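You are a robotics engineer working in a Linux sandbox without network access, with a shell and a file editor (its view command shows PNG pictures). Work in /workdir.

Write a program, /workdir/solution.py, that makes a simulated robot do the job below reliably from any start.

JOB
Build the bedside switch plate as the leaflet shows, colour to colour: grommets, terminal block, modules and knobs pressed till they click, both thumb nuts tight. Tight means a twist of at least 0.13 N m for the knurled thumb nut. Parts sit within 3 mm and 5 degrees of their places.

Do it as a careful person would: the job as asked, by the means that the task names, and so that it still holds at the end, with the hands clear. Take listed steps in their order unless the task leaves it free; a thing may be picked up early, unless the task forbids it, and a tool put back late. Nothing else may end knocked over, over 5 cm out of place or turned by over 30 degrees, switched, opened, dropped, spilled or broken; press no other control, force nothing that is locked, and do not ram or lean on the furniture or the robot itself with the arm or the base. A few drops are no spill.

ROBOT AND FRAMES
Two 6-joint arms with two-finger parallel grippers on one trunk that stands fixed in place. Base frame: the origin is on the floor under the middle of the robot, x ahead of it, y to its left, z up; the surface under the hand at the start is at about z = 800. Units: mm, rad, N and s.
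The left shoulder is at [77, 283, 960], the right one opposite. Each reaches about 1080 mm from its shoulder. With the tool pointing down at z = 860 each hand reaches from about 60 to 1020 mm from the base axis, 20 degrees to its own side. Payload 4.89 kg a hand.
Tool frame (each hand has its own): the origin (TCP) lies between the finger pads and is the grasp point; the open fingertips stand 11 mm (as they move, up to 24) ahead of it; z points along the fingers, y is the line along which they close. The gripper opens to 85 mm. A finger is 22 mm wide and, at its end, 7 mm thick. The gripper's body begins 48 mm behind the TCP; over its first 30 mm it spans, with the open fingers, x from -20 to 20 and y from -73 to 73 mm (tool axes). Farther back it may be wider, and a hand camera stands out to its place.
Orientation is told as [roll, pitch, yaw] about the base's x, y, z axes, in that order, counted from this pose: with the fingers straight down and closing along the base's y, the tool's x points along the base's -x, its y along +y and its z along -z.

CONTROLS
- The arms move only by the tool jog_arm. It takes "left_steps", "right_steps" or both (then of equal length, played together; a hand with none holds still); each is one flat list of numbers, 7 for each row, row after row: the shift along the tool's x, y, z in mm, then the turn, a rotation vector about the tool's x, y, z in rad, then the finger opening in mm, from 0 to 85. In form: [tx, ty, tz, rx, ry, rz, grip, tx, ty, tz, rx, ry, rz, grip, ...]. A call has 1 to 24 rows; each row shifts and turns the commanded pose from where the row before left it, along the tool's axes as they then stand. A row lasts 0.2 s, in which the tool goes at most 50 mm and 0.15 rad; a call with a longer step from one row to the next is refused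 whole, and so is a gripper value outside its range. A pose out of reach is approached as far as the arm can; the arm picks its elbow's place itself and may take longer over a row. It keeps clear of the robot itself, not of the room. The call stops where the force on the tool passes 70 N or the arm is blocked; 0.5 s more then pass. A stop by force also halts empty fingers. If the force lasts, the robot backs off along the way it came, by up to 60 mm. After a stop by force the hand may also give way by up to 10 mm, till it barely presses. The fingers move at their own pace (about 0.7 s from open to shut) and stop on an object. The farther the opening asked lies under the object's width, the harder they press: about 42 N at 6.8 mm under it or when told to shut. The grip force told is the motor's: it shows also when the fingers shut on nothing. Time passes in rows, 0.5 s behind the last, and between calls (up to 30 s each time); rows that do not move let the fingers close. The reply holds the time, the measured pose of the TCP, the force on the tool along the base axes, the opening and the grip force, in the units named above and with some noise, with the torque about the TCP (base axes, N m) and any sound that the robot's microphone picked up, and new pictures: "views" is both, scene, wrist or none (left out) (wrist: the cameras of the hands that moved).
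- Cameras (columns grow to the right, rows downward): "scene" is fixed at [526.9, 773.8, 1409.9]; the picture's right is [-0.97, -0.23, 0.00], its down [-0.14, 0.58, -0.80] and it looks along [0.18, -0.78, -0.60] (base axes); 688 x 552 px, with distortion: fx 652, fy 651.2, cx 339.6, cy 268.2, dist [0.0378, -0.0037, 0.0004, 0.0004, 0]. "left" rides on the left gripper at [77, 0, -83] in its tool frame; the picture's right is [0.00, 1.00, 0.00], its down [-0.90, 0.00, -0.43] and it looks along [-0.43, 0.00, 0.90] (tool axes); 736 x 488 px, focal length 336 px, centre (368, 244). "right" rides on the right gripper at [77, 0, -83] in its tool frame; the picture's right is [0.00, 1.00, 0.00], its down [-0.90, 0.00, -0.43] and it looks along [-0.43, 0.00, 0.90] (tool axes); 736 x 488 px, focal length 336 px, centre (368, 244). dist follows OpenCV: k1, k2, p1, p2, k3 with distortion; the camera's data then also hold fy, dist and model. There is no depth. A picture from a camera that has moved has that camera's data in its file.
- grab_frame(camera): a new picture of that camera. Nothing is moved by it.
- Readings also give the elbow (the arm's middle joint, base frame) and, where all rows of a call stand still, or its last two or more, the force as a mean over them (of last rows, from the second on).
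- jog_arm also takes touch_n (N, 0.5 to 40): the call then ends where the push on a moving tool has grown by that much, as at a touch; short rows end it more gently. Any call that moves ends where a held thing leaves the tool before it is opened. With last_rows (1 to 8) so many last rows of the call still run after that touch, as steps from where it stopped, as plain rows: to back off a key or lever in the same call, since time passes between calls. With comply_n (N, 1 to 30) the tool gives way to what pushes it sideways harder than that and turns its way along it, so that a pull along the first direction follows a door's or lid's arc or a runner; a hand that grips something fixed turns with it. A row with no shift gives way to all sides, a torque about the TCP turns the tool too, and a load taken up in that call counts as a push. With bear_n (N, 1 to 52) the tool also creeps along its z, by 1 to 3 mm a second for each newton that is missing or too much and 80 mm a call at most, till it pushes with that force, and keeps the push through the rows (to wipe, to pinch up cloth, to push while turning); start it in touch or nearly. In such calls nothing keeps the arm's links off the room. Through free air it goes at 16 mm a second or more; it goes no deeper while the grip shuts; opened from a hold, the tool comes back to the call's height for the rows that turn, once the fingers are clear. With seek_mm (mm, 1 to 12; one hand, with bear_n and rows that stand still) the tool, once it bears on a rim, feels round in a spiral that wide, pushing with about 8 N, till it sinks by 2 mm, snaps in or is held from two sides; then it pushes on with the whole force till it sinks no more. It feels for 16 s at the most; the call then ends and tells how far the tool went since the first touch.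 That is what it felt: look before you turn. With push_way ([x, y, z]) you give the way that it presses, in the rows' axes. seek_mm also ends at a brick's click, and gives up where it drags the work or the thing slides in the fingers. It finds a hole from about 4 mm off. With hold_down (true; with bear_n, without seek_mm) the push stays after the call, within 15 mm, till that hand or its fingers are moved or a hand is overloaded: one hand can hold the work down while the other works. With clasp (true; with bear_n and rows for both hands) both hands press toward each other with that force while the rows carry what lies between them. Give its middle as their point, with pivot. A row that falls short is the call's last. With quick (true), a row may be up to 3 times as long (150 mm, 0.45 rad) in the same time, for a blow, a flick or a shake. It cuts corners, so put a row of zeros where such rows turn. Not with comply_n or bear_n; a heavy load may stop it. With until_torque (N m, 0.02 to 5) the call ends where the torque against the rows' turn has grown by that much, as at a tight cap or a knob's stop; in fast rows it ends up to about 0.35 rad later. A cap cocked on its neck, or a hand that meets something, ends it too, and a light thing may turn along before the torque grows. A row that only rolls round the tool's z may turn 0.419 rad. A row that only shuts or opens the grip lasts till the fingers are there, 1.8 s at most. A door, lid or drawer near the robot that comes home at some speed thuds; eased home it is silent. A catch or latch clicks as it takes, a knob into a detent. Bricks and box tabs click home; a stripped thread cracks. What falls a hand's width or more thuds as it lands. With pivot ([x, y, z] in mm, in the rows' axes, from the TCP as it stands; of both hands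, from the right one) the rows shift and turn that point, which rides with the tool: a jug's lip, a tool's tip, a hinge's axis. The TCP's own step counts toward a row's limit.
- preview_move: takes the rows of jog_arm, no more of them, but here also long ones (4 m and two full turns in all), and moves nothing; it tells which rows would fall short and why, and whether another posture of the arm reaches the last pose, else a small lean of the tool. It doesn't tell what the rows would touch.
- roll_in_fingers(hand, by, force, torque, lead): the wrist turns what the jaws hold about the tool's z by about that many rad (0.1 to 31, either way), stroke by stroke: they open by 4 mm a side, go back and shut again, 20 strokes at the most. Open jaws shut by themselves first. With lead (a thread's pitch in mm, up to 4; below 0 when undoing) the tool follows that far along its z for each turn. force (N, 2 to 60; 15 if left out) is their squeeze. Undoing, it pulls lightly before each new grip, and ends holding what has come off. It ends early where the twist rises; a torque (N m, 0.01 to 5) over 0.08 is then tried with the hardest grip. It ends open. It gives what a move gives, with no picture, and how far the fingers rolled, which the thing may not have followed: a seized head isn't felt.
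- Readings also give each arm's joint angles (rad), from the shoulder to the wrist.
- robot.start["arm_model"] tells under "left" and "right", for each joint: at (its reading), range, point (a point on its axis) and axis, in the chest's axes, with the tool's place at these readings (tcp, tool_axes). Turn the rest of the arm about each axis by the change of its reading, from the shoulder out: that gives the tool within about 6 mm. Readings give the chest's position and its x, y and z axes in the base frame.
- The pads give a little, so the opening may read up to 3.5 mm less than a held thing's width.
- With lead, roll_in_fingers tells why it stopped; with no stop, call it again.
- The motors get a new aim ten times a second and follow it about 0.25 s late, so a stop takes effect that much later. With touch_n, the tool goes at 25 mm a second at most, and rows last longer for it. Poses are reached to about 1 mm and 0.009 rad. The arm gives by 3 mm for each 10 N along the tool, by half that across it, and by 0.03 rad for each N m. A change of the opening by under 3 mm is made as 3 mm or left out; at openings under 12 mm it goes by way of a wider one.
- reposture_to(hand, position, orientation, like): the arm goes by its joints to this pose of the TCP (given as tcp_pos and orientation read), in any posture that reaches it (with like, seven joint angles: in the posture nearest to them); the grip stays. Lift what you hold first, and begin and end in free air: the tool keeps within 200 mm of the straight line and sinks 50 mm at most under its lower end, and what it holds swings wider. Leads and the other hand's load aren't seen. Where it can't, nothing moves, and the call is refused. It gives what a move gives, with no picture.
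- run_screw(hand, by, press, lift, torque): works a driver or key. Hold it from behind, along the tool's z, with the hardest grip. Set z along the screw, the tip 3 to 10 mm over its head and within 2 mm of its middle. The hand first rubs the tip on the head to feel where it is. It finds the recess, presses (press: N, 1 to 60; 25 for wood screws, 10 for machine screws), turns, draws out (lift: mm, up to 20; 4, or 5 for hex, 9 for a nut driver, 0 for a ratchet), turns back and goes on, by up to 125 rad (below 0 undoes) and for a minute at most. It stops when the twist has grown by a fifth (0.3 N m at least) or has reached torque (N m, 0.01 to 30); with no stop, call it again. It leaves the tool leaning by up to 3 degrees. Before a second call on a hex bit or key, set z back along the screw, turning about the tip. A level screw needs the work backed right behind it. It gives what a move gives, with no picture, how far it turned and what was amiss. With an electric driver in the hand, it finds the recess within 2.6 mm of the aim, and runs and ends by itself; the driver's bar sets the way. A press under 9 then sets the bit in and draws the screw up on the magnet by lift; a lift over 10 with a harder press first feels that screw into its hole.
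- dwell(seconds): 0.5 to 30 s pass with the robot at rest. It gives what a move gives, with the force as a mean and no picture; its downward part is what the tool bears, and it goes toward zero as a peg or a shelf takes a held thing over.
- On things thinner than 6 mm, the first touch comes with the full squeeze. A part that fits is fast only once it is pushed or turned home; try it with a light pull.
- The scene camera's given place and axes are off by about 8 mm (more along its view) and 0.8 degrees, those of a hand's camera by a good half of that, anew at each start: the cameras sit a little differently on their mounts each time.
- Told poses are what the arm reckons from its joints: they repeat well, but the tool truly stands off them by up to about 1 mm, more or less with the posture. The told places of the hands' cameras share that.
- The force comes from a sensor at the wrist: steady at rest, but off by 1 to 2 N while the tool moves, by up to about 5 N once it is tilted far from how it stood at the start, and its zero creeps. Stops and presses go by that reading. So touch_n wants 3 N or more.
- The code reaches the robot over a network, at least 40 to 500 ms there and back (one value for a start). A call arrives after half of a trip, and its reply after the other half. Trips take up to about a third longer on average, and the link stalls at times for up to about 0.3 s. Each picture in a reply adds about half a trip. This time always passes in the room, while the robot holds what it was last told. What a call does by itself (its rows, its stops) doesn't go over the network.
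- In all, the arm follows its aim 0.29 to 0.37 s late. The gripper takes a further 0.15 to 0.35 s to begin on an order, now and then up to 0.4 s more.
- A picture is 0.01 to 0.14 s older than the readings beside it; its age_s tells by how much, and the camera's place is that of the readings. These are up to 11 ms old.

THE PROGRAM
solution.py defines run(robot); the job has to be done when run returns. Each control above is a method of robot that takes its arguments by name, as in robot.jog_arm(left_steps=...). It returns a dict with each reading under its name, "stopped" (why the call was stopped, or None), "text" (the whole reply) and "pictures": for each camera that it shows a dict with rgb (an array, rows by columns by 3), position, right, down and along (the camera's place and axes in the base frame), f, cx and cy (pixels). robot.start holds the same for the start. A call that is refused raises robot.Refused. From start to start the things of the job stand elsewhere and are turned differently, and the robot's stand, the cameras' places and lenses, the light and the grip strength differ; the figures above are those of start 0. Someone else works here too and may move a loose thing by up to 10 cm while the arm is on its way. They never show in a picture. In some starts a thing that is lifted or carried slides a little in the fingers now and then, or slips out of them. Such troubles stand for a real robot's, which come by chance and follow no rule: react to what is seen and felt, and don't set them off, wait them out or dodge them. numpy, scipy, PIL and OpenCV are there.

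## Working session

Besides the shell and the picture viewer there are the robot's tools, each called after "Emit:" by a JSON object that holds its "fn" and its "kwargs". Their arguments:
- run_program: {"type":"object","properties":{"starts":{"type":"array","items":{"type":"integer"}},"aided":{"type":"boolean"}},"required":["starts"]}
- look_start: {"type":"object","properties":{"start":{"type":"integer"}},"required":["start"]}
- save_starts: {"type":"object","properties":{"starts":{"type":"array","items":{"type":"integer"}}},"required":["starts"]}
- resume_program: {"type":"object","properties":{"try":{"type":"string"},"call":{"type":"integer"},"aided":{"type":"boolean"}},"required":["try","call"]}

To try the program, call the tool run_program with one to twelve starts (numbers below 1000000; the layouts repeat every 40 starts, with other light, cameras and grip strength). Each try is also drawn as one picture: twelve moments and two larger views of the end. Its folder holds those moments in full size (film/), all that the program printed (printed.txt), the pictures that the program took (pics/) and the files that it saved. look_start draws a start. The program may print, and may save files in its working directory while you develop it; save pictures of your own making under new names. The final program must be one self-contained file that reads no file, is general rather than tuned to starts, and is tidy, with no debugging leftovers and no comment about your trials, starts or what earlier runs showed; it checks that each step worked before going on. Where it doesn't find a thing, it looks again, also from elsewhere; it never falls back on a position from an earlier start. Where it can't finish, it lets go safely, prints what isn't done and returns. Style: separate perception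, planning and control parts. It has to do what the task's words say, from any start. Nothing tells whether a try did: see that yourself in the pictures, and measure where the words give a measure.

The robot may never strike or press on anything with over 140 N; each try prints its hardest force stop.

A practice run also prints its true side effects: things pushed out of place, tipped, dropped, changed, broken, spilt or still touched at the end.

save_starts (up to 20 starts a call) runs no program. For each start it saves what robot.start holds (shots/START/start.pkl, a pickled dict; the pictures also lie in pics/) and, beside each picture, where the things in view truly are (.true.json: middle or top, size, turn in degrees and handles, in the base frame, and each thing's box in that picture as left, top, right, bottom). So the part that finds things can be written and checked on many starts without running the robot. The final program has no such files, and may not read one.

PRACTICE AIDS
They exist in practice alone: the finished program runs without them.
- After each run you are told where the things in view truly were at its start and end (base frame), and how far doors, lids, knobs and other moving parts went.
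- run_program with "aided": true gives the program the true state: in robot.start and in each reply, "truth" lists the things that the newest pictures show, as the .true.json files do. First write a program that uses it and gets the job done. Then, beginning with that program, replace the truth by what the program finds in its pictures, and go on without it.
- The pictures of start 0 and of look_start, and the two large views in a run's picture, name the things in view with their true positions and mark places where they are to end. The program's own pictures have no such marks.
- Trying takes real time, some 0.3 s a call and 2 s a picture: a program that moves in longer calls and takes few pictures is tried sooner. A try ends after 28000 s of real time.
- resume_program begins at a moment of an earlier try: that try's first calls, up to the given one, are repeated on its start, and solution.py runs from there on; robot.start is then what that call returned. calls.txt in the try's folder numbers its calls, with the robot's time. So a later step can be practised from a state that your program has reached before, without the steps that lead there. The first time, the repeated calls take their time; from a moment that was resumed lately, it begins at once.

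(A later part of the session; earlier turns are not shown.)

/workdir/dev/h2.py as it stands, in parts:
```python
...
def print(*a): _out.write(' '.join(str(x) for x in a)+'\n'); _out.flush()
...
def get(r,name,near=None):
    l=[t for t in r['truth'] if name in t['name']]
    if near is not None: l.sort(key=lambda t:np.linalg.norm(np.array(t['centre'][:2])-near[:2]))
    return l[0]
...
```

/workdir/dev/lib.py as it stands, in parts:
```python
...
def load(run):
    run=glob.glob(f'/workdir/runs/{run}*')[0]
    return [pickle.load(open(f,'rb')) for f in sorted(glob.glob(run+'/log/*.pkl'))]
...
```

```bash
cd /workdir; cat src/35_scene.py
```

```text
def support(shape, pose, views, others):
    """The share of the shape's visible edges that the views show where the pose puts them."""
    shown = np.hstack([Trace(view, shape, pose, others).support() for view in views])
    return float(shown.sum() / max(len(shown), 15))


class Patch:
    """A view's evidence for a colour (-1 to 1), on a grid that faces the camera through a point."""

    def __init__(self, view, evidence, centre, radius, cell):
        self.cell, self.distance = cell, norm(centre - view.camera.p)
        self.frame = Pose(axes_from(centre - view.camera.p, view.camera.R[:, 0]), centre)
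        self.half = math.ceil(radius / cell)
        steps = np.arange(-self.half, self.half + 1) * cell
        points = self.frame.place(np.stack([*np.meshgrid(steps, steps), np.zeros((len(steps),) * 2)], -1))
        pixels = view.project(points)
        self.values = view.read(evidence, pixels) * ((pixels > 0) & (pixels < view.size)).all(2)

    def cells(self, points):
        local = self.frame.local(points)
        return local[..., :2] * (self.distance / self.cell) / (self.distance + local[..., 2:])

    def silhouettes(self, hulls):
        """One image for each pose; hulls holds, for each solid, its corners in all the poses."""
        images = np.zeros((len(hulls[0]), *self.values.shape), np.float32)
        for corners in hulls:
            for image, pixels in zip(images, self.cells(corners) + self.half + 0.5):
                fill_hull(image, pixels, 1)
        return images

    def cover(self, hulls, places):
        """The evidence that each pose's silhouette covers when it is shifted to each place."""
        size = (fft.next_fast_len(2 * self.half + 1, True),) * 2
        sums = fft.irfft2(fft.rfft2(self.silhouettes(hulls), size).conj() * fft.rfft2(self.values, size), size)
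        columns, rows = np.round(self.cells(places)).astype(int).T % size[0]
        return sums[:, rows, columns] * self.cell ** 2


def attitudes(kind):
    """Axes to try for a loose part: resting on any face and, for small ones, leaning."""
    ups = kind.faces()
    if not kind.long:
        for polar in np.radians(np.arange(22.5, 180, 22.5)):
            count = 1 if kind.round else 2 * round(3.5 * math.sin(polar))
            ups += [turn(UP * math.pi * i / count) @ turn(EY * polar) @ UP for i in range(count)]
    step = min(0.35, 5.5 / kind.shape.radius)
    found = []
    for up in {tuple(up.round(3) + 0) for up in ups}:
        level = axes_from(vec(*up), vec(0.6, 0.8, 0.01)).T
        whole = 2 * math.pi if abs(up[2]) < 1 or kind.keyed else step if kind.round else math.pi
        found += [turn(UP * yaw) @ level for yaw in np.linspace(0, whole, math.ceil(whole / step), endpoint=False)]
    return np.array(found)


class Sighting:
    """A loose part where it was last seen."""

    def __init__(self, kind, pose, score=0.0, edges=0.0, fill=0.0):
        self.kind, self.pose, self.score, self.edges, self.fill = kind, pose, score, edges, fill

    @property
    def middle(self):
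        return self.pose.place(self.kind.shape.middle)

    @property
    def sure(self):
        return self.edges > 0.4 and self.fill > 0.35 and self.score > 0.65

    def solids(self):
        return self.kind.shape.solids.at(self.pose)


class Finder:
    """Looks for one kind of part in some views, given all else that is known of the scene."""

    def __init__(self, scene, kind, views):
        self.scene, self.kind, self.views = scene, kind, views
        self.others = scene.solids()
        explained = scene.coloured(kind.colour).grown(1.5)
        self.evidence = {view: view.paint(view.colours[kind.colour] / np.float32(127.5) - 1, explained + view.gripper, 0)
                         for view in views}

    def likely_places(self, count):
        """Places over the ground that have the colour in most of the views, the best first."""
        points = self.scene.ground + UP * min(11, self.kind.shape.high[2])
        total, seen = np.zeros(points.shape[:2]), np.full(points.shape[:2], 0.01)
        for view in self.views:
            pixels = view.project(points)
            value = view.read(self.evidence[view], pixels) * ((pixels > 0) & (pixels < view.size)).all(2)
            total += np.maximum(value, 0)
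            seen += value != 0
        radius = self.kind.shape.radius / self.scene.CELL
        density = ndimage.gaussian_filter(total / np.maximum(seen, 1), 0.4 * radius)
        peaks = (density == ndimage.maximum_filter(density, int(radius) | 1)) & (density > 0.15)
        return points[peaks][np.argsort(-density[peaks])[:count]]

    def best_views(self, place):
        around = place + 0.6 * self.kind.shape.radius * vec(EX, -EX, EY, -EY, UP * 0.1)
        ranked = sorted(((view.shows(around, self.others).mean(), view) for view in self.views),
                        key=lambda pair: norm(pair[1].camera.p - place) / (pair[0] + 0.01) ** 2)
        return [view for share, view in ranked[:3] if share > 0.5]

    def scan(self, place, views, count):
        """The unlike poses near a place whose silhouettes best cover the colour."""
        kind, middle = self.kind, self.kind.shape.middle
        cell, stray = (2.0, 28) if kind.long else (1.3, 12)
        steps = np.arange(-stray, stray + 0.1, max(cell, 1.5))
        places = place + vec(*itertools.product(steps, steps, np.arange(-6, 13, 3)))
        heights = (places[:, 2] - self.scene.fixed().top(places)).astype(np.float32)
        patches = [Patch(view, self.evidence[view], place, kind.shape.radius + stray, cell) for view in views]
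        found = []
        for turns in np.array_split(attitudes(kind), 8):
            turned = [(corners - middle) @ turns.transpose(0, 2, 1) + place for corners in kind.body.corners()]
            resting = -((kind.corners - middle) @ turns[:, 2].T).min(0).astype(np.float32)
            cover = sum(patch.cover(turned, places) for patch in patches)
            cover -= 0.15 * kind.shape.radius * np.minimum(np.abs(heights - resting[:, None]), 6)
            found += [(row.max(), Pose(R, places[row.argmax()] - R @ middle)) for R, row in zip(turns, cover)]
        found.sort(key=lambda pair: -pair[0])
        kept = []
        for cover, pose in found:
            if len(kept) < count and cover > 0.6 * found[0][0] and all(kind.alike(pose.R, k.R) > 0.55 for k in kept):
                kept.append(pose)
        return kept

    def settled(self, pose):
        """The nearest pose in which the part rests flat on the ground under it."""
        kind, up = self.kind, pose.R[2]
        faces = [UP, -UP, unit(up * (1, 1, 0) + 1e-6 * EX)] if kind.round else [*np.eye(3), *-np.eye(3)]
        R = turn_onto(pose.R @ max(faces, key=lambda face: face @ up), UP) @ pose.R
        middle = pose.place(kind.shape.middle)
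        middle[2] = self.scene.fixed().top(middle[None])[0] - ((kind.corners - kind.shape.middle) @ R[2]).min()
        return Pose(R, middle - R @ kind.shape.middle)

    def mark_agreement(self, pose, views):
        """How well the views show the part's marks and its hole on the ends that should have them."""
        kind, votes = self.kind, []
        others = self.others + kind.shape.solids.at(pose)
        for view in views:
            facing = float(unit(view.camera.p - pose.p) @ pose.z)
            for point, colour in kind.marks:
                point = pose.place([point])
                if facing > 0.3 and view.shows(point, others)[0]:
                    votes.append(view.read(view.colours[colour], view.project(point)[None])[0, 0] / 127.5 - 1)
            if kind.hole and abs(facing) > 0.3:
                end = UP * kind.hole * (facing > 0)
                rings = [[end + a - UP * 0.5 * (radius > 2) * (facing > 0) for a, _ in circle(2 * radius, 0)[:10]]
                         for radius in (1.2, 3.3)]
                rings[1] = (np.array(rings[1]) - end) * (1.9, 1.9, 1) + end
                inner, outer = np.median(view.read(view.rgb, view.project(pose.place(rings))).max(2), 1) + 6
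                votes.append(-np.sign(facing) * (2 * ramp(math.log(outer / inner), 0.15, 0.5) - 1) * min(1, 2 * abs(facing)))
        return float(np.sum(votes) / max(len(votes), 2))

    def judged(self, pose, views, bonus):
        kind, fills, spills = self.kind, [], []
        for view in views:
            patch = Patch(view, self.evidence[view], pose.place(kind.shape.middle), 1.1 * kind.shape.radius + 5, 1.0)
            inside = patch.silhouettes([corners[None] for corners in kind.body.at(pose).corners()])[0] > 0
            rim = ndimage.binary_dilation(inside, iterations=4) & ~inside
            fills.append(patch.values[inside])
            spills.append(patch.values[rim])
        fill, spill = (np.maximum(values, 0).sum() / max(np.count_nonzero(values), 0.5 * len(values), 1)
                       for values in map(np.hstack, (fills, spills)))
        edges = support(kind.shape, pose, views, self.others)
        score = edges + 0.5 * (fill - spill) + 0.1 * self.mark_agreement(pose, views) + bonus
        score += 0.05 * (pose.z[2] > 0.95)
        return Sighting(kind, pose, score, edges, fill)

    def refined(self, pose, views):
        """The better of a free fit from this pose and one that rests flat."""
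        shape = self.kind.shape
        free = fit(shape, pose, belief(4, 0.3), views, self.others, (6, 4, 3, 2) if self.kind.long else (4, 3, 2))
        found = [self.judged(free, views, 0)]
        flat = self.settled(free)
        if self.kind.alike(flat.R, free.R) < 0.45 and abs(flat.place(shape.middle)[2] - found[0].middle[2]) < 7:
            flat = fit(shape, flat, belief((4, 4, 0.5), (0.004, 0.004, 0.3)), views, self.others, (3, 2, 2))
            found.append(self.judged(flat, views, 0.04))
        return max(found, key=lambda sighting: sighting.score)

    def recognise(self, place):
        """The best reading of what lies at a place."""
        views = self.best_views(place)
        found = [self.refined(pose, views) for pose in self.scan(place, views, 6)] if views else []
        return max(found, key=lambda sighting: sighting.score, default=None)


class Scene:
    """What is known of the work place: the board, the box, the parts in it and the loose ones."""

    CELL = 3.0

    def __init__(self, box):
        self.box, self.board = box, box
        self.fitted, self.loose = [], []
        self.ground = None

    def fixed(self):
        built = joined(kind.shape.solids.at(Pose(None, seat)) for kind, seat in self.fitted)
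        return (BACK_BOX.solids + built).at(self.box) + (WORK_BOARD.solids + CLEATS + TABLE_TOP).at(self.board)

    def solids(self):
        return self.fixed() + joined(sighting.solids() for sighting in self.loose)

    def coloured(self, colour):
        """The known things that show this colour."""
        own = {"blue": STRIPE, "white": STEEL + CLEATS, "black": STEEL, "brass": BACK_BOX.solids + CLEATS}
        things = [(kind, self.box @ Pose(None, seat)) for kind, seat in self.fitted]
        things += [(sighting.kind, sighting.pose) for sighting in self.loose]
        return own.get(colour, Solids()).at(self.box) + joined(
            kind.shape.solids.at(pose) for kind, pose in things
            if colour == kind.colour or (kind.long and colour == "black") or (kind is FRAME and colour != "brass")
            or (kind is BLOCK and colour == "brass"))

    def missing(self):
        """The kinds of which a part is neither fitted nor seen, the large ones first."""
        kinds = [kind for kind, _ in LEAFLET]
        for kind in [kind for kind, _ in self.fitted] + [sighting.kind for sighting in self.loose]:
            kinds.remove(kind)
        return sorted(kinds, key=lambda kind: -kind.shape.radius)

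    def update(self, views, doubted=None):
        """Checks the loose parts that these views show, and looks in them for the missing ones."""
        grid = np.meshgrid(np.arange(-400, 156, self.CELL), np.arange(-500, 480, self.CELL), [0])
        self.ground = self.board.place(np.stack(grid, -1)[:, :, 0])
        self.ground[..., 2] = self.fixed().top(self.ground)
        for view in views:
            if view.colours is None:
                view.sort_colours(BACK_BOX.solids.at(self.box).grown(3) + CLEATS.at(self.board))
        for sighting in list(self.loose):
            self.loose.remove(sighting)
            finder = Finder(self, sighting.kind, views)
            showing = finder.best_views(sighting.middle)
            if sighting is doubted:
                continue
            if len(showing) > 1:
                sighting = finder.refined(sighting.pose, showing)
            if sighting.sure:
                self.loose.append(sighting)
        for kind in self.missing():
            finder = Finder(self, kind, views)
            found = [finder.recognise(place) for place in finder.likely_places(3)]
            best = max(filter(None, found), key=lambda sighting: sighting.score, default=None)
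            if best and best.sure:
                self.loose.append(best)
```

```bash
cd /workdir; cat dev/lib.py dev/kin.py dev/h2.py dev/log.py dev/mk.sh
```

```text
import glob,pickle,json,time,sys,os
for _f in sorted(glob.glob('/workdir/src/*.py')): exec(compile(open(_f).read(),_f,'exec'))
np.set_printoptions(suppress=True,linewidth=200,precision=2)
cv2.setNumThreads(1)
def load(run):
    run=glob.glob(f'/workdir/runs/{run}*')[0]
    return [pickle.load(open(f,'rb')) for f in sorted(glob.glob(run+'/log/*.pkl'))]
def tool_of(r,h): return Pose(Rotation.from_euler('xyz',r[h+'_orientation']).as_matrix()@TOOL_DOWN,r[h+'_tcp_pos'])
def views_of(L,h,mount):
    out=[];last=None
    for i,(n,k,r) in enumerate(L):
        if h+'_tcp_pos' in r: last=r
        p=(r.get('pictures') or {}).get(h)
        if p is not None:
            v=View(p,mount,tool_of(last,h),last[h+'_gripper_width']); v.i=i; v.truth=r.get('truth'); out.append(v)
    return out
def overlay(view,items,others=None,sc=3,pad=15,crop=True):
    pts=[]
    for shape,pose in items:
        t=Trace(view,shape,pose,others or Solids())
        if len(t.points): pts.append((t.pixels,t.support()))
    if not pts: return np.zeros((10,10,3),np.uint8)
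    P=np.vstack([p for p,_ in pts]); S=np.hstack([s for _,s in pts])
    a=np.maximum(P.min(0)-pad,0).astype(int); b=np.minimum(P.max(0)+pad,view.size).astype(int)
    if not crop: a=np.array([0,0]); b=view.size.astype(int)
    if sc>20: sc=sc/max(b-a)
    im=cv2.resize(view.rgb[a[1]:b[1],a[0]:b[0],::-1].copy(),None,fx=sc,fy=sc,interpolation=cv2.INTER_CUBIC)
    for p,s in zip(P,S): cv2.circle(im,tuple(np.round(((p-a)*sc-0.5)*16).astype(int)),14,(0,255,0) if s>.5 else (255,0,255),-1,cv2.LINE_AA,4)
    return im
def sheet(ims,cols,out='/workdir/pics/m.png',labels=None):
    h=max(i.shape[0] for i in ims); w=max(i.shape[1] for i in ims)
    ims=[np.pad(i,((0,h-i.shape[0]),(0,w-i.shape[1]),(0,0))) for i in ims]
    for i,l in zip(ims,labels or []): cv2.putText(i,l,(2,11),0,0.4,(0,255,255),1)
    while len(ims)%cols: ims.append(np.zeros_like(ims[0]))
    cv2.imwrite(out,np.vstack([np.hstack(ims[i:i+cols]) for i in range(0,len(ims),cols)]))
def truths(L):
    T={}
    for n,k,r in L:
        for t in r.get('truth') or []: T[(t['name'],tuple(np.round(np.array(t.get('centre',[0,0,0]))/8)))]=t
    return list(T.values())
def calib(V,m,g):
    res=[]
    for dz in (-9,0,9):
        p=g; m.error=Pose(None,(0,0,dz))
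        for se in (22,6): p=fit(BACK_BOX,g,belief((10,10,1),(.003,.003,.02)),V,Solids(),reaches=(4,4,3,2),search=se,mount=m,start=p)
        res.append((support(BACK_BOX,p,V,Solids()),p,m.error))
    sc,p,m.error=max(res,key=lambda r:r[0])
    P=p.place([(x,y,BOARD) for x in range(-115,135,8) for y in range(-345,345,8)]); m.cast=np.zeros(2)
    m.cast=np.median(np.vstack([v.read(v.shades(),v.project(P[v.shows(P,BACK_BOX.solids.grown(12).at(p))])[None])[0] for v in V]),0)[1:]
    return p
def cmap(v):
    C={'red':(0,0,255),'blue':(255,0,0),'green':(0,255,0),'brass':(0,200,255),'black':(255,0,255),'white':(255,255,255)}
    return np.clip(v.rgb[...,::-1]*.25+sum(v.colours[k][...,None]/255.*np.array(c) for k,c in C.items()),0,255).astype(np.uint8)
NAMES={'grommet':'grommet','terminal block':'terminal','grid frame':'grid frame','faceplate':'faceplate','thumb nut':'thumb nut','rocker switch':'rocker','red dimmer':'red dimmer module','blue dimmer':'blue dimmer module','charger':'charger','red knob':'red dimmer knob','blue knob':'blue dimmer knob'}
def versus(si,T):
    l=[t for t in T if NAMES[si.kind.name] in t['name']]
    tilt=math.degrees(angle_between(si.pose.z,UP))
    s='%-14s sc %.2f e %.2f f %.2f tilt %3.0f'%(si.kind.name,si.score,si.edges,si.fill,tilt)
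    if not l: return s+' no truth'
    t=min(l,key=lambda t:norm(vec(*t['centre'])-si.middle)); d=si.middle-t['centre']
    bad=norm(d)>3.5 or abs(tilt-t['tilt'])>8
    return s+' (%3.0f) d %s %s'%(t['tilt'],d.round(1),'BAD' if bad else '')
def tip_length(opening):
    """How far the fingertips stand ahead of the TCP; the fingers swing on links."""
    return math.sqrt(57.1 ** 2 - (opening / 2 - 4.9) ** 2) - 33.0


class Kinematics:
    def __init__(self, model, chest):
        points = np.array(model["point"]) + chest
        across, along = vec(*model["axis"][1]), vec(*model["tool_axes"][2])
        self.hub = points[0]
        self.upper = norm(np.cross(points[3] - points[1], across))
        self.fore = norm(np.cross(points[4] - points[3], across))
        self.offset = (points[5] - self.hub) @ across
        self.link = abs((points[6] - points[5]) @ vec(*model["axis"][5]))
        self.hand = (model["tcp"] + chest - points[5]) @ along
        self.roll_limit = model["range"][6][1]

    def wrist(self, p, z):
        centre = p - self.hand * z
        x, y = (centre - self.hub)[:2]
        pan = math.atan2(y, x) - math.asin(np.clip(self.offset / math.hypot(x, y), -1, 1))
        across = vec(-math.sin(pan), math.cos(pan), 0)
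        return centre, across, unit(np.cross(z, across))

    def roll(self, tool):
        axis = self.wrist(tool.p, tool.z)[2]
        return math.atan2(-np.cross(axis, tool.R[:, 0]) @ tool.z, -axis @ tool.R[:, 0])

    def tool(self, p, z, roll):
        return Pose(turn(z * roll) @ axes_from(z, -self.wrist(p, z)[2]), p)

    def slack(self, p, z):
        centre, across, axis = self.wrist(p, z)
        return self.upper + self.fore - norm(centre - self.link * axis - self.offset * across - self.hub)

    def path(self, a, b, step, swing):
        ra, rb = self.roll(a), self.roll(b)
        lean = unit(np.cross(a.z, b.z)) * angle_between(a.z, b.z)
        n = max(1, math.ceil(max(norm(b.p - a.p) / step, (norm(lean) + abs(rb - ra) + angle_between(self.wrist(a.p,a.z)[1],self.wrist(b.p,b.z)[1])) / swing)))
        return [self.tool(a.p + (b.p - a.p) * t, turn(lean * t) @ a.z, ra + (rb - ra) * t) for t in np.arange(1, n + 1) / n]
import pickle,os
A=vec; R0=TOOL_DOWN; rot=turn; tip=tip_length
def Rz(a): return turn(UP*a)
np.set_printoptions(suppress=True,linewidth=200,precision=2)
_out=open('out.txt','w')
def print(*a): _out.write(' '.join(str(x) for x in a)+'\n'); _out.flush()
MODEL=pickle.load(open('/workdir/shots/0/start.pkl','rb'))['arm_model']
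class Hand:
    def __init__(s,robot,name):
        s.r=robot; s.n=name; s.take(robot.start); s.g=min(85,s.w)-(8 if robot.start[name+'_grasp_force']>10 else 0); s.cmd=s.pose; s.k=Kinematics(MODEL[name],vec(0,0,960))
    def take(s,r):
        n=s.n; s.last=r
        s.p=np.array(r[n+'_tcp_pos'],float); s.R=Rotation.from_euler('xyz',r[n+'_orientation']).as_matrix()@R0; s.w=r[n+'_gripper_width']; s.f=np.array(r[n+'_wrist_force']); s.pose=Pose(s.R,s.p)
        return r
    def jog(s,rows,**k):
        for i in range(0,len(rows),24):
            r=s.take(s.r.jog_arm(**{s.n+'_steps':[float(x) for row in rows[i:i+24] for x in row]},**k))
            for row in rows[i:i+24]: s.cmd=s.cmd@Pose(turn(row[3:6]),row[:3])
            if r['stopped'] or 'bear_n' in k or norm(s.cmd.p-s.p)>2.5 or norm(turn_vector(s.cmd.R@s.R.T))>0.02: s.cmd=s.pose
            if r['stopped']:
                if 'touch_n' not in k: print('STOP',s.n,r['stopped'][:100])
                break
        return r
    def go(s,p,R=None,g=None,step=45,frm=None,**k):
        if g is not None: s.g=g
        a=s.cmd if frm is None else frm; rows=[]
        for b in s.k.path(a,Pose(s.cmd.R if R is None else R,p),step,0.11):
            d=a.inverse()@b; rows.append([*d.p,*turn_vector(d.R),s.g]); a=b
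        return s.jog(rows,**k)
def info(H,tag=''):
    r=H.last; n=H.n
    extra=[l for l in r['text'].split('\n') if not l.startswith(('left_','right_','chest','time','left j','right j','pictures'))]
    print(tag,H.p,np.array(r[n+'_orientation']).round(3).tolist(),'F',H.f,'T',r[n+'_torque'],'w',H.w,r[n+'_grasp_force'],[e.replace('the force on the tool changed by as much as was asked','touch').split('; the commanded')[0][:400] for e in extra if not e.startswith('truth')])
def fine(H,p,R,tol=0.35,n=6):
    p=np.array(p,float); H.go(p,R)
    for i in range(n):
        if np.linalg.norm((H.p-p)[:2])<tol and np.linalg.norm(turn_vector(H.R@R.T))<0.008: break
        H.go(p,R,frm=H.pose)
    H.cmd=Pose(R,p)
def grip(H,g):
    H.g=g; H.jog([[0,0,0,0,0,0,g]]); return H.w
def still(H,n=3,**k): return H.jog([[0,0,0,0,0,0,H.g]]*n,**k)
def down(H,d,f=4,step=5):
    n=int(math.ceil(d/step)); v=H.R.T@A(0,0,-d/n)
    return H.jog([list(v)+[0,0,0,H.g]]*n,touch_n=f)
def truth(r,name):
    for t in r.get('truth',[]):
        if name in t['name']: print('   T',t['name'],t['centre'],t.get('yaw'),t.get('tilt'),t.get('foot_top_z'))
def pick(H,c,R,ztip,w,g=0):
    H.go([H.p[0],H.p[1],max(H.p[2],960)],H.R)
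    H.go([c[0],c[1],960],R,g=w+14)
    z=ztip+tip(w)
    H.go([c[0],c[1],z+25],R); fine(H,[c[0],c[1],z],R)
    grip(H,g); still(H,2); info(H,'grip')
    H.go([c[0],c[1],960],R)

def get(r,name,near=None):
    l=[t for t in r['truth'] if name in t['name']]
    if near is not None: l.sort(key=lambda t:np.linalg.norm(np.array(t['centre'][:2])-near[:2]))
    return l[0]
def tool(d,x): d=d/np.linalg.norm(d); x=x-d*(x@d); x/=np.linalg.norm(x); return np.array([x,np.cross(d,x),d]).T
def take(H,F,R,w,lift=60):
    p=F-R[:,2]*tip(w)
    H.go([H.p[0],H.p[1],max(H.p[2],940)],H.R)
    H.go([p[0],p[1],940],R,g=w+14); H.go(p+45*UP,R)
    H.go(p+25*UP,R); fine(H,p,R,0.5,3)
    grip(H,w-8); info(H,'grip')
    H.go(p+lift*UP,R,step=15)
    if H.w<w-4: raise Exception('lost')
def put(H,F,R,w):
    p=F-R[:,2]*tip(w)
    H.go([p[0],p[1],H.p[2]],R,step=25); H.go(p+6*UP,R,step=20)
    if H.w<w-4: raise Exception('lost')
    down(H,10,4,2); info(H,'put %s'%p)
    grip(H,w+14); H.go(H.p+60*UP,R)
def seat(H,F,R,w,depth,forces=(10,30),off=(0,0)):
    p=F-R[:,2]*tip(w)+A(*off,0)
    H.go([H.p[0],H.p[1],max(H.p[2],955)],H.R,step=20)
    H.go([p[0],p[1],955],R,step=25); H.go(p+(depth+5)*UP,R,step=20); fine(H,p+(depth+5)*UP,R,0.35,5); still(H,2,views='wrist'); info(H,'above %s'%p)
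    if H.w<w-4: raise Exception('lost')
    down(H,depth+8,4,2); info(H,'touch')
    for f in forces: still(H,6,bear_n=f); info(H,'bear')
class Logged:
    def __init__(s,robot):
        s._r=robot; s.start=robot.start; s.Refused=robot.Refused; s._n=0; os.makedirs('log',exist_ok=True); s._save('start',{},robot.start)
    def _save(s,name,k,r):
        pickle.dump((name,k,r),open('log/%04d.pkl'%s._n,'wb')); s._n+=1
    def __getattr__(s,name):
        f=getattr(s._r,name)
        def g(**k):
            r=f(**k); s._save(name,k,r); return r
        return g
#!/bin/bash
cd /workdir; cat src/10_geom.py dev/kin.py dev/h2.py dev/log.py dev/$1.py > solution.py; date
```

View /workdir/start0/pics/000_scene.png

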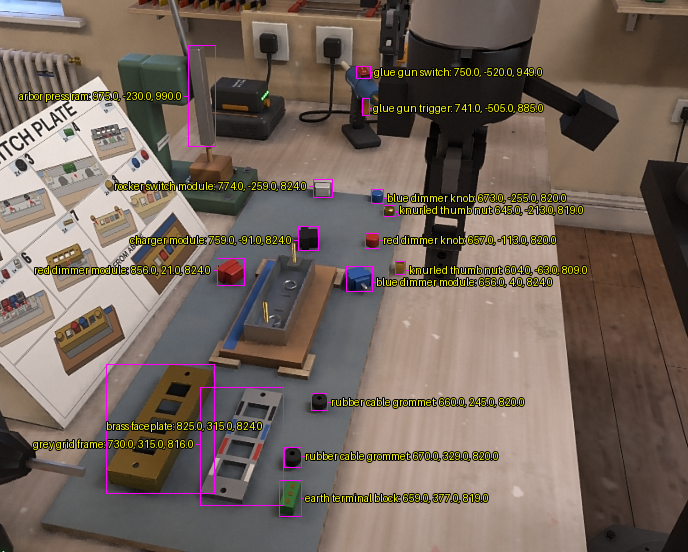

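```bash
cd /workdir; cat tab2.py; python3 -c "
import json,pickle
s=pickle.load(open('shots/0/start.pkl','rb'))
print(s.keys())
print(s['arm_model']['left'])
import glob
print(glob.glob('shots/0/*'),glob.glob('shots/0/pics/*'))
T=json.load(open(glob.glob('shots/0/pics/*scene.true.json')[0]))
for t in (T if isinstance(T,list) else T['things']): print({k:v for k,v in t.items() if k not in ('box',)})
"; cat dev/t8.py dev/t9.py dev/e8.py
```

```text
import json,glob,pickle,collections
D=collections.defaultdict(list)
for s in range(40):
    th={}
    for c in ['scene','left','right']:
        for t in json.load(open(f'shots/{s}/pics/000_{c}.true.json'))['things']:
            th[(t['name'],tuple(t.get('centre',t.get('top',[]))))]=t
    for k in sorted(th):
        t=th[k]; D[t['name']].append((s,t))
for n,l in D.items():
    print('##',n,len(l))
    if 'size' not in l[0][1]: print(l[0][1]); continue
    if any(w in n for w in ['gun','drill','board']): print(l[0][1]);continue
    print(' | '.join(f"{s}:{t['centre'][0]:.0f},{t['centre'][1]:.0f},{t['centre'][2]:.0f} y{t['yaw']:.0f} t{t['tilt']}" for s,t in l))
dict_keys(['stopped', 'text', 'time', 'left_tcp_pos', 'left_orientation', 'left_wrist_force', 'left_torque', 'left_gripper_width', 'left_grasp_force', 'left_joint angles', 'left_elbow', 'right_tcp_pos', 'right_orientation', 'right_wrist_force', 'right_torque', 'right_gripper_width', 'right_grasp_force', 'right_joint angles', 'right_elbow', 'chest position', 'chest axes', 'pictures', 'arm_model'])
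{'at': [-0.12479, -0.07645, 0.0, 1.65073, 1.57429, 1.5708, -0.12374], 'range': [[-2.96706, 2.96706], [-1.65806, 1.95477], [0.0, 0.0], [0.03491, 2.86234], [-1.15192, 4.76475], [-2.96706, 2.96706], [-3.05433, 3.05433]], 'point': [[60.0, 420.0, 0.0], [77.2, 283.1, 0.0], [77.2, 283.1, 0.0], [28.7, 409.0, 423.8], [417.6, 457.8, 422.4], [433.4, 331.8, 422.4], [532.6, 344.3, 322.4]], 'axis': [[0.0, 0.0, -1.0], [-0.1245, 0.9922, 0.0], [0.0, 0.0, 0.0], [-0.1245, 0.9922, 0.0], [0.1245, -0.9922, 0.0], [0.9922, 0.1245, -0.0001], [0.0001, 0.0, 1.0]], 'slides': [False, False, False, False, False, False, False], 'tcp': [532.6, 344.3, 180.3], 'tool_axes': [[-1.0, -0.0012, 0.0001], [-0.0012, 1.0, 0.0], [-0.0001, 0.0, -1.0]]}
['shots/0/start.pkl', 'shots/0/pics'] ['shots/0/pics/000_scene.png', 'shots/0/pics/000_left.json', 'shots/0/pics/000_left.png', 'shots/0/pics/000_scene.json', 'shots/0/pics/000_scene.true.json', 'shots/0/pics/000_right.true.json', 'shots/0/pics/000_right.png', 'shots/0/pics/000_left.true.json', 'shots/0/pics/000_right.json']
{'name': 'grey grid frame', 'centre': [730.0, 315.0, 816.0], 'size': [150.0, 46.0, 8.0], 'yaw': -90.0, 'tilt': 0, 'foot_top_z': [812.0, 820.0]}
{'name': 'brass faceplate', 'centre': [825.0, 315.0, 824.0], 'size': [160.0, 56.0, 24.0], 'yaw': -90.0, 'tilt': 0, 'foot_top_z': [812.0, 836.0]}
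{'name': 'rubber cable grommet', 'centre': [660.0, 245.0, 820.0], 'size': [19.0, 19.0, 16.0], 'yaw': -90.0, 'tilt': 0, 'foot_top_z': [812.0, 828.0]}
{'name': 'rubber cable grommet', 'centre': [670.0, 329.0, 820.0], 'size': [19.0, 19.0, 16.0], 'yaw': -89.0, 'tilt': 0, 'foot_top_z': [812.0, 828.0]}
{'name': 'earth terminal block', 'centre': [659.0, 377.0, 819.0], 'size': [30.0, 14.0, 15.0], 'yaw': -91.0, 'tilt': 0, 'foot_top_z': [812.0, 827.0]}
{'name': 'rocker switch module', 'centre': [774.0, -259.0, 824.0], 'size': [24.0, 34.0, 32.0], 'yaw': 103.0, 'tilt': 90, 'foot_top_z': [812.0, 836.0]}
{'name': 'red dimmer module', 'centre': [856.0, 21.0, 824.0], 'size': [24.0, 34.0, 44.0], 'yaw': 155.0, 'tilt': 90, 'foot_top_z': [812.0, 836.0]}
{'name': 'blue dimmer module', 'centre': [656.0, 4.0, 824.0], 'size': [24.0, 34.0, 44.0], 'yaw': -54.0, 'tilt': 90, 'foot_top_z': [812.0, 836.0]}
{'name': 'charger module', 'centre': [759.0, -91.0, 824.0], 'size': [24.0, 34.0, 32.0], 'yaw': -164.0, 'tilt': 90, 'foot_top_z': [812.0, 836.0]}
{'name': 'knurled thumb nut', 'centre': [604.0, -63.0, 809.0], 'size': [19.0, 19.0, 14.0], 'yaw': 90.0, 'tilt': 90, 'foot_top_z': [798.0, 820.0]}
{'name': 'red dimmer knob', 'centre': [657.0, -113.0, 820.0], 'size': [22.0, 22.0, 16.0], 'yaw': 7.0, 'tilt': 0, 'foot_top_z': [812.0, 828.0]}
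{'name': 'knurled thumb nut', 'centre': [645.0, -213.0, 819.0], 'size': [19.0, 19.0, 14.0], 'yaw': -135.0, 'tilt': 0, 'foot_top_z': [812.0, 826.0]}
{'name': 'blue dimmer knob', 'centre': [673.0, -255.0, 820.0], 'size': [22.0, 22.0, 16.0], 'yaw': -131.0, 'tilt': 0, 'foot_top_z': [812.0, 828.0]}
{'name': 'glue gun switch', 'centre': [750.0, -520.0, 949.0], 'handles': [[754.0, -528.0, 955.0]], 'moves': 'turns', 'axis': [0.87, 0.5, 0.0], 'pivot': [750.0, -520.0, 946.0], 'now': -8.0, 'shut_open': [-8.0, 8.0]}
{'name': 'glue gun trigger', 'centre': [741.0, -505.0, 885.0], 'handles': [[737.0, -499.0, 885.0]], 'moves': 'slides', 'axis': [0.5, -0.87, 0.0], 'now': -0.0, 'shut_open': [0.0, 12.0]}
{'name': 'arbor press ram', 'centre': [975.0, -230.0, 990.0], 'moves': 'slides', 'axis': [0.0, 0.0, -1.0], 'now': -0.0, 'shut_open': [0.0, 40.0]}
exec(open('/workdir/dev/lib.py').read())
ims=[]
for s in (6,11,17,29):
    L=load(f'015_start{s}'); T=truths(L)
    B=[t for t in T if 'back box' in t['name']][0]; g=Pose(None,[*B['centre'][:2],833]); W=[]
    for h in ('left','right'):
        m=Mount(); A=views_of(L,h,m); V=A[3:7] if h=='left' else A[1:5]; p=calib(V,m,g)
        W+=(A[1:3]+A[7:]) if h=='left' else A[5:]
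    sc=Scene(p); t0=time.time(); sc.update(W); print(s,'%.1fs'%(time.time()-t0),'missing',[k.name for k in sc.missing()])
    for si in sc.loose: print('   ',versus(si,T))
    ims+=[cv2.resize(cmap(v),None,fx=.7,fy=.7,interpolation=cv2.INTER_AREA) for v in (W[3],W[-2],W[-1])]
sheet(ims,3)
exec(open('/workdir/dev/lib.py').read())
ims=[];lab=[]
for s,kinds in ((17,(NUT,FRAME)),(29,(NUT,FRAME,BLOCK))):
    L=load(f'015_start{s}'); T=truths(L)
    B=[t for t in T if 'back box' in t['name']][0]; g=Pose(None,[*B['centre'][:2],833]); W=[]
    for h in ('left','right'):
        m=Mount(); A=views_of(L,h,m); V=A[3:7] if h=='left' else A[1:5]; p=calib(V,m,g)
        W+=(A[1:3]+A[7:]) if h=='left' else A[5:]
    sc=Scene(p); t0=time.time(); sc.update(W); print(s,'%.1fs'%(time.time()-t0),'missing',[k.name for k in sc.missing()])
    for kind in kinds:
        sc.loose=[x for x in sc.loose if x.kind is not kind]
        f=Finder(sc,kind,W); print(kind.name,[t['centre'] for t in T if NAMES[kind.name] in t['name']])
        for pl in f.likely_places(4):
            V=f.best_views(pl); print('  place',pl,[v.i for v in V])
            if not V: continue
            R=[f.refined(q,V) for q in f.scan(pl,V,6)]
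            for r in sorted(R,key=lambda r:-r.score)[:3]: print('      ',versus(r,T),'marks %.2f'%f.mark_agreement(r.pose,V))
def cam_pose(H,target,dist,az,el):
    R=Rz(az)@turn(EY*(0.444-el))@R0
    al=R@A(-.43,0,.903); c=A(*target)-al*dist
    return c-R@A(77,0,-83),R
def shot(H,target,dist,az,el):
    p,R=cam_pose(H,target,dist,az,el)
    if H.k.slack(p,R[:,2])<5: return None
    H.go(p,R); return H.r.grab_frame(camera=H.n)
def run(robot):
    robot=Logged(robot)
    L=Hand(robot,'left'); H=Hand(robot,'right')
    T={(t['name'],int(t['centre'][0]/10) if 'centre' in t else 0):t for t in robot.start['truth']}
    for y in (250,50):
        r=shot(L,(750,y,812),400,0,0.3)
        T.update({(t['name'],int(t['centre'][0]/10) if 'centre' in t else 0):t for t in r['truth']})
    B=A(*[t for t in T.values() if 'back box' in t['name']][0]['centre']); B[2]=840
    for h,sg in ((L,1),(H,-1)):
        for az,el,d in ((0,0.25,220),(1.3,.44,200),(-1.3,.44,200),(0,.7,230)):
            shot(h,B,d,az,el)
        if sg<0:
            r=shot(h,B+A(0,-220,-28),330,0,0.3)
            T.update({(t['name'],int(t['centre'][0]/10) if 'centre' in t else 0):t for t in r['truth']})
        for t in list(T.values()):
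            if not any(w in t['name'] for w in ('module','knob','nut','grommet','block','frame','faceplate')): continue
            c=A(*t['centre'])
            if (c[1]-B[1])*sg<150 or c[0]>B[0]+90: continue
            print(h.n,t['name'],c,t['yaw'],t['tilt'],robot._n)
            h.go([h.p[0],h.p[1],980],R0)
            shot(h,c,190,0,.3)
            for az in (0,-sg*1.2): shot(h,c,185,az,.95)
        h.go([h.p[0],h.p[1],1000],R0); h.go([550,450*sg,1100],R0)
```

```bash
cd /workdir; python3 - <<'E'
import json,collections,numpy as np
D=collections.defaultdict(list)
box={}
for s in range(40):
    th={}
    for c in ['scene','left','right']:
        for t in json.load(open(f'shots/{s}/pics/000_{c}.true.json'))['things']:
            th[(t['name'],tuple(t.get('centre',t.get('top',[]))))]=t
    for k in sorted(th):
        t=th[k]; D[t['name']].append((s,t))
for n,l in D.items():
    if 'tilt' not in l[0][1]: print(n,len(l)); continue
    c=collections.Counter((int(round(t['tilt']/10)*10),round(t['foot_top_z'][1]-t['foot_top_z'][0])) for s,t in l)
    print(n,len(l),dict(c))
print([(s,t['centre'][:2]) for s,t in [x for n,l in D.items() if 'back box' in n for x in l]])
E
ls runs | tail -12; cat runs/015_start6/printed.txt | tail -40 | cut -c1-300
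```

```text
arbor press ram 7
blue dimmer knob 40 {(0, 16): 33, (180, 16): 3, (90, 26): 1, (90, 31): 1, (90, 32): 2}
blue dimmer module 40 {(90, 24): 37, (90, 39): 1, (0, 44): 1, (120, 42): 1}
brass faceplate 40 {(0, 24): 40}
charger module 40 {(90, 24): 40}
earth terminal block 40 {(0, 15): 40}
glue gun switch 14
glue gun trigger 11
grey grid frame 40 {(0, 8): 40}
knurled thumb nut 80 {(90, 22): 2, (0, 14): 73, (90, 23): 1, (180, 14): 3, (90, 27): 1}
red dimmer knob 40 {(0, 16): 37, (90, 26): 2, (50, 34): 1}
red dimmer module 40 {(90, 24): 37, (0, 44): 3}
rocker switch module 40 {(90, 24): 37, (90, 39): 1, (100, 40): 1, (80, 45): 1}
rubber cable grommet 80 {(0, 16): 80}
drill driver chuck 21
mounted steel back box 20 {(0, 79): 20}
switch kit board 13 {(0, 20): 13}
glue gun 4 {(0, 145): 4}
drill driver trigger 3
fluted dowel 1
drill driver 2 {(180, 183): 2}
drill driver direction switch 1
[(1, [850.0, 40.0]), (2, [700.0, 40.0]), (3, [750.0, -10.0]), (4, [850.0, -60.0]), (6, [800.0, 90.0]), (8, [700.0, 40.0]), (11, [750.0, -10.0]), (14, [800.0, 40.0]), (17, [700.0, 40.0]), (22, [850.0, 40.0]), (25, [800.0, -10.0]), (26, [800.0, 140.0]), (27, [800.0, -10.0]), (30, [750.0, 90.0]), (31, [850.0, -60.0]), (32, [800.0, 90.0]), (34, [800.0, -10.0]), (35, [800.0, 40.0]), (37, [800.0, 90.0]), (39, [800.0, 140.0])]
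010_start0
011_start0
012_start0
013_start2
014_start2
015_start11
015_start17
015_start29
015_start6
016_start0
016_start29
016_start6
```

```bash
cd /workdir; cat dev/e6.py dev/e7.py | cut -c1-220; for r in 013_start2 014_start2; do echo == $r; cat runs/$r/out.txt | cut -c1-260 | tail -32; done
```

```text
def run(robot):
    robot=Logged(robot)
    L=Hand(robot,'left'); H=Hand(robot,'right')
    Ri=Rz(-math.pi/2)@R0; B=A(700,40,0)
    B=A(700.2,41,0)
    L.go([560,400,1050],R0)
    for c,y,off in (((594,-298),-68,(0,0)),((794,-302),68,(1.5,0))):
        take(H,A(*c,815),R0,19)
        seat(H,B+A(0,y,882+3),R0,19,11,forces=(5,),off=off); r=still(H,2,views='wrist'); truth(r,'nut')
        for i in range(3):
            r=H.take(robot.roll_in_fingers(hand='right',by=(6.3,31,31)[i],force=15,torque=0.2,lead=1.0)); H.cmd=H.pose; info(H,'roll'); H.g=min(85,H.w)
            r=still(H,2,views='wrist'); truth(r,'nut')
        H.go(H.p+60*UP,H.R); r=still(H,2,views='wrist'); truth(r,'nut')
def cam_pose(H,target,dist,az,el):
    R=Rz(az)@turn(EY*(0.444-el))@R0
    al=R@A(-.43,0,.903); c=A(*target)-al*dist
    return c-R@A(77,0,-83),R
def shot(H,target,dist,az,el):
    p,R=cam_pose(H,target,dist,az,el)
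    H.go(p,R); return H.r.grab_frame(camera=H.n)
def run(robot):
    robot=Logged(robot)
    L=Hand(robot,'left'); H=Hand(robot,'right')
    T={t['name']:t for t in robot.start['truth']}
    r=shot(L,(750,150,812),400,0,0.3)
    T.update({t['name']:t for t in r['truth']})
    r=shot(L,(750,50,812),400,0,0.3)
    T.update({t['name']:t for t in r['truth']})
    B=A(*T['mounted steel back box']['centre']); B[2]=840
    print(B)
    for h,sg in ((L,1),(H,-1)):
        for az,el,d in ((0,0.25,220),(1.3,.44,200),(-1.3,.44,200),(0,.7,230)):
            shot(h,B,d,az,el)
        for y in ((0,200) if sg>0 else (0,-170,-320)):
            shot(h,B+A(10,y,-28),300,0,0.35)
        h.go([550,450*sg,1100],R0)
== 013_start2
grip [680.1 265.1 834.3] [0.0, 0.002, -1.571] F [ 0.1  0.6 -0.7] T [-0.08, 0.02, 0.01] w 46.1 27.5 []
above [701.2   40.   880.16] [701.   39.8 921.3] [0.0, -0.003, -1.571] F [0.2 0.8 0.1] T [-0.1, 0.04, 0.0] w 46.1 27.1 []
touch [701.6  39.9 880.3] [0.0, 0.0, -1.57] F [-0.1  0.1  0.3] T [0.01, -0.04, 0.01] w 46.1 27.1 ['stopped in row 22 (left hand): touch']
bear [701.6  39.9 880.3] [0.0, 0.0, -1.57] F [-1.3  0.8  6.1] T [0.01, 0.03, 0.02] w 46.1 27.3 []
   T grey grid frame [702.0, 39.0, 862.0] -90.0 0 [858.0, 866.0]
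   T mounted steel back box [701.0, 40.0, 851.0] -90.0 0 [812.0, 891.0]
grip [775.1 264.6 841.2] [0.0, 0.0, -1.57] F [-0.1  1.5  0.2] T [-0.14, 0.06, 0.04] w 56.0 27.7 []
above [700.    42.   887.22] [700.2  42.5 928.4] [0.0, 0.0, -1.579] F [ 0.3  0.5 -1.6] T [-0.06, 0.05, 0.0] w 56.0 27.4 []
touch [700.1  41.  898.5] [0.0, 0.0, -1.579] F [ 1.  -0.4  0.1] T [-0.09, 0.09, 0.02] w 56.0 27.8 ['stopped in row 18 (left hand): touch']
bear [700.   41.1 898.5] [0.004, 0.0, -1.579] F [ 0.7 -2.5  5.3] T [-0.06, 0.09, 0.03] w 56.0 27.4 []
STOP left stopped in row 6 (left hand): it sank and bears again, or is held from two sides; the commanded pose
seek [699.7  41.6 887. ] [0.0, 0.0, -1.578] F [0.  0.8 1.7] T [-0.06, 0.05, 0.05] w 56.0 27.9 ['the left tool went since the first touch: [-0.5, 0.5, -11.3]', 'stopped in row 6 (left hand): it sank and bears again, or is held from two sides']
   T brass faceplate [700.0, 42.0, 870.0] -90.0 0 [858.0, 882.0]
   T bedside switch plate leaflet [977.0, 58.0, 933.0] -93.0 0 [800.0, 1065.0]
   T mounted steel back box [700.0, 41.0, 851.0] -90.0 0 [812.0, 891.0]
== 014_start2
above [700.2  -27.   908.91] [700.4 -27.  924.7] [-0.002, 0.0, 0.002] F [-0.2 -0.1  0.1] T [0.0, -0.02, 0.02] w 18.9 22.1 []
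touch [700.7 -27.5 913. ] [-0.002, 0.0, 0.002] F [ 0.4 -0.3  0.8] T [-0.03, 0.04, 0.0] w 18.9 22.4 ['stopped in row 9 (right hand): touch']
bear [700.7 -27.4 913. ] [-0.002, 0.0, 0.002] F [-0.2 -3.1  4.3] T [-0.06, 0.0, 0.01] w 18.9 22.1 []
   T knurled thumb nut [794.0, -302.0, 819.0] 150.0 0 [812.0, 826.0]
   T knurled thumb nut [700.0, -27.0, 894.0] -59.0 0 [886.0, 901.0]
roll [700.8 -27.3 912.2] [0.003, -0.002, -0.011] F [-0.4  0.1 -0.1] T [-0.02, -0.05, 0.0] w 29.1 0.1 ['fingers rolled: 6.301', 'strokes: 4']
   T knurled thumb nut [794.0, -302.0, 819.0] 150.0 0 [812.0, 826.0]
   T knurled thumb nut [700.0, -27.0, 893.0] -58.0 0 [886.0, 900.0]
roll [698.9 -27.9 910.3] [0.014, 0.016, -2.274] F [-0.1 -0.1 -0.1] T [0.01, -0.02, 0.0] w 28.8 0.0 ['fingers rolled: 17.977', 'strokes: 7']
   T knurled thumb nut [794.0, -302.0, 819.0] 150.0 0 [812.0, 826.0]
   T knurled thumb nut [699.0, -27.0, 891.0] -4.0 0 [883.0, 898.0]
roll [699.6 -28.  909.5] [-0.005, -0.023, 0.574] F [0.2 0.1 0.1] T [-0.02, 0.03, -0.01] w 28.8 0.1 ['fingers rolled: 13.806', 'strokes: 7', 'stopped: the twist at the wrist rose to the torque asked for']
   T knurled thumb nut [794.0, -302.0, 819.0] 150.0 0 [812.0, 826.0]
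   T knurled thumb nut [699.0, -28.0, 889.0] -71.0 0 [882.0, 896.0]
   T knurled thumb nut [794.0, -302.0, 819.0] 150.0 0 [812.0, 826.0]
   T knurled thumb nut [699.0, -28.0, 889.0] -71.0 0 [882.0, 896.0]
grip [ 794.2 -301.9  839.3] [0.0, -0.002, 0.004] F [0.2 0.1 0.3] T [-0.01, 0.03, 0.0] w 18.9 22.1 []
above [701.7  109.   908.91] [701.4 109.  925.3] [0.005, 0.0, 0.002] F [ 0.  -0.1  0.3] T [0.02, 0.01, 0.01] w 18.9 21.5 []
touch [701.3 108.9 916.9] [0.003, 0.0, 0.002] F [-0.1 -0.4  0.9] T [0.01, 0.01, 0.01] w 18.9 21.9 ['stopped in row 7 (right hand): touch']
bear [701.2 108.7 916.6] [0.003, 0.0, 0.002] F [-0.9 -1.2  4. ] T [0.01, 0.01, 0.02] w 18.9 22.0 []
   T knurled thumb nut [701.0, 109.0, 896.0] 149.0 0 [889.0, 904.0]
   T knurled thumb nut [699.0, -28.0, 889.0] -71.0 0 [882.0, 896.0]
roll [701.  108.7 913.7] [0.005, -0.003, -0.017] F [ 0.1 -0.3  0.2] T [0.04, 0.01, 0.0] w 29.1 0.0 ['fingers rolled: 6.301', 'strokes: 4']
   T knurled thumb nut [701.0, 109.0, 893.0] 148.0 0 [886.0, 900.0]
   T knurled thumb nut [700.0, -27.0, 889.0] -71.0 0 [882.0, 896.0]
roll [700.5 109.1 911.7] [0.009, -0.009, -2.101] F [ 0.2 -0.3 -0.3] T [0.04, 0.04, -0.01] w 29.1 0.1 ['fingers rolled: 17.802', 'strokes: 7']
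   T knurled thumb nut [700.0, 109.0, 891.0] -152.0 0 [883.0, 898.0]
   T knurled thumb nut [700.0, -27.0, 889.0] -71.0 0 [882.0, 896.0]
roll [700.2 108.8 910.1] [-0.012, -0.005, 0.414] F [0.2 0.1 0. ] T [-0.03, 0.02, -0.01] w 28.8 0.1 ['fingers rolled: 13.806', 'strokes: 7', 'stopped: the twist at the wrist rose to the torque asked for']
   T knurled thumb nut [700.0, 109.0, 889.0] 132.0 0 [882.0, 896.0]
   T knurled thumb nut [700.0, 109.0, 889.0] 132.0 0 [882.0, 896.0]
   T knurled thumb nut [700.0, -27.0, 889.0] -71.0 0 [882.0, 896.0]
```

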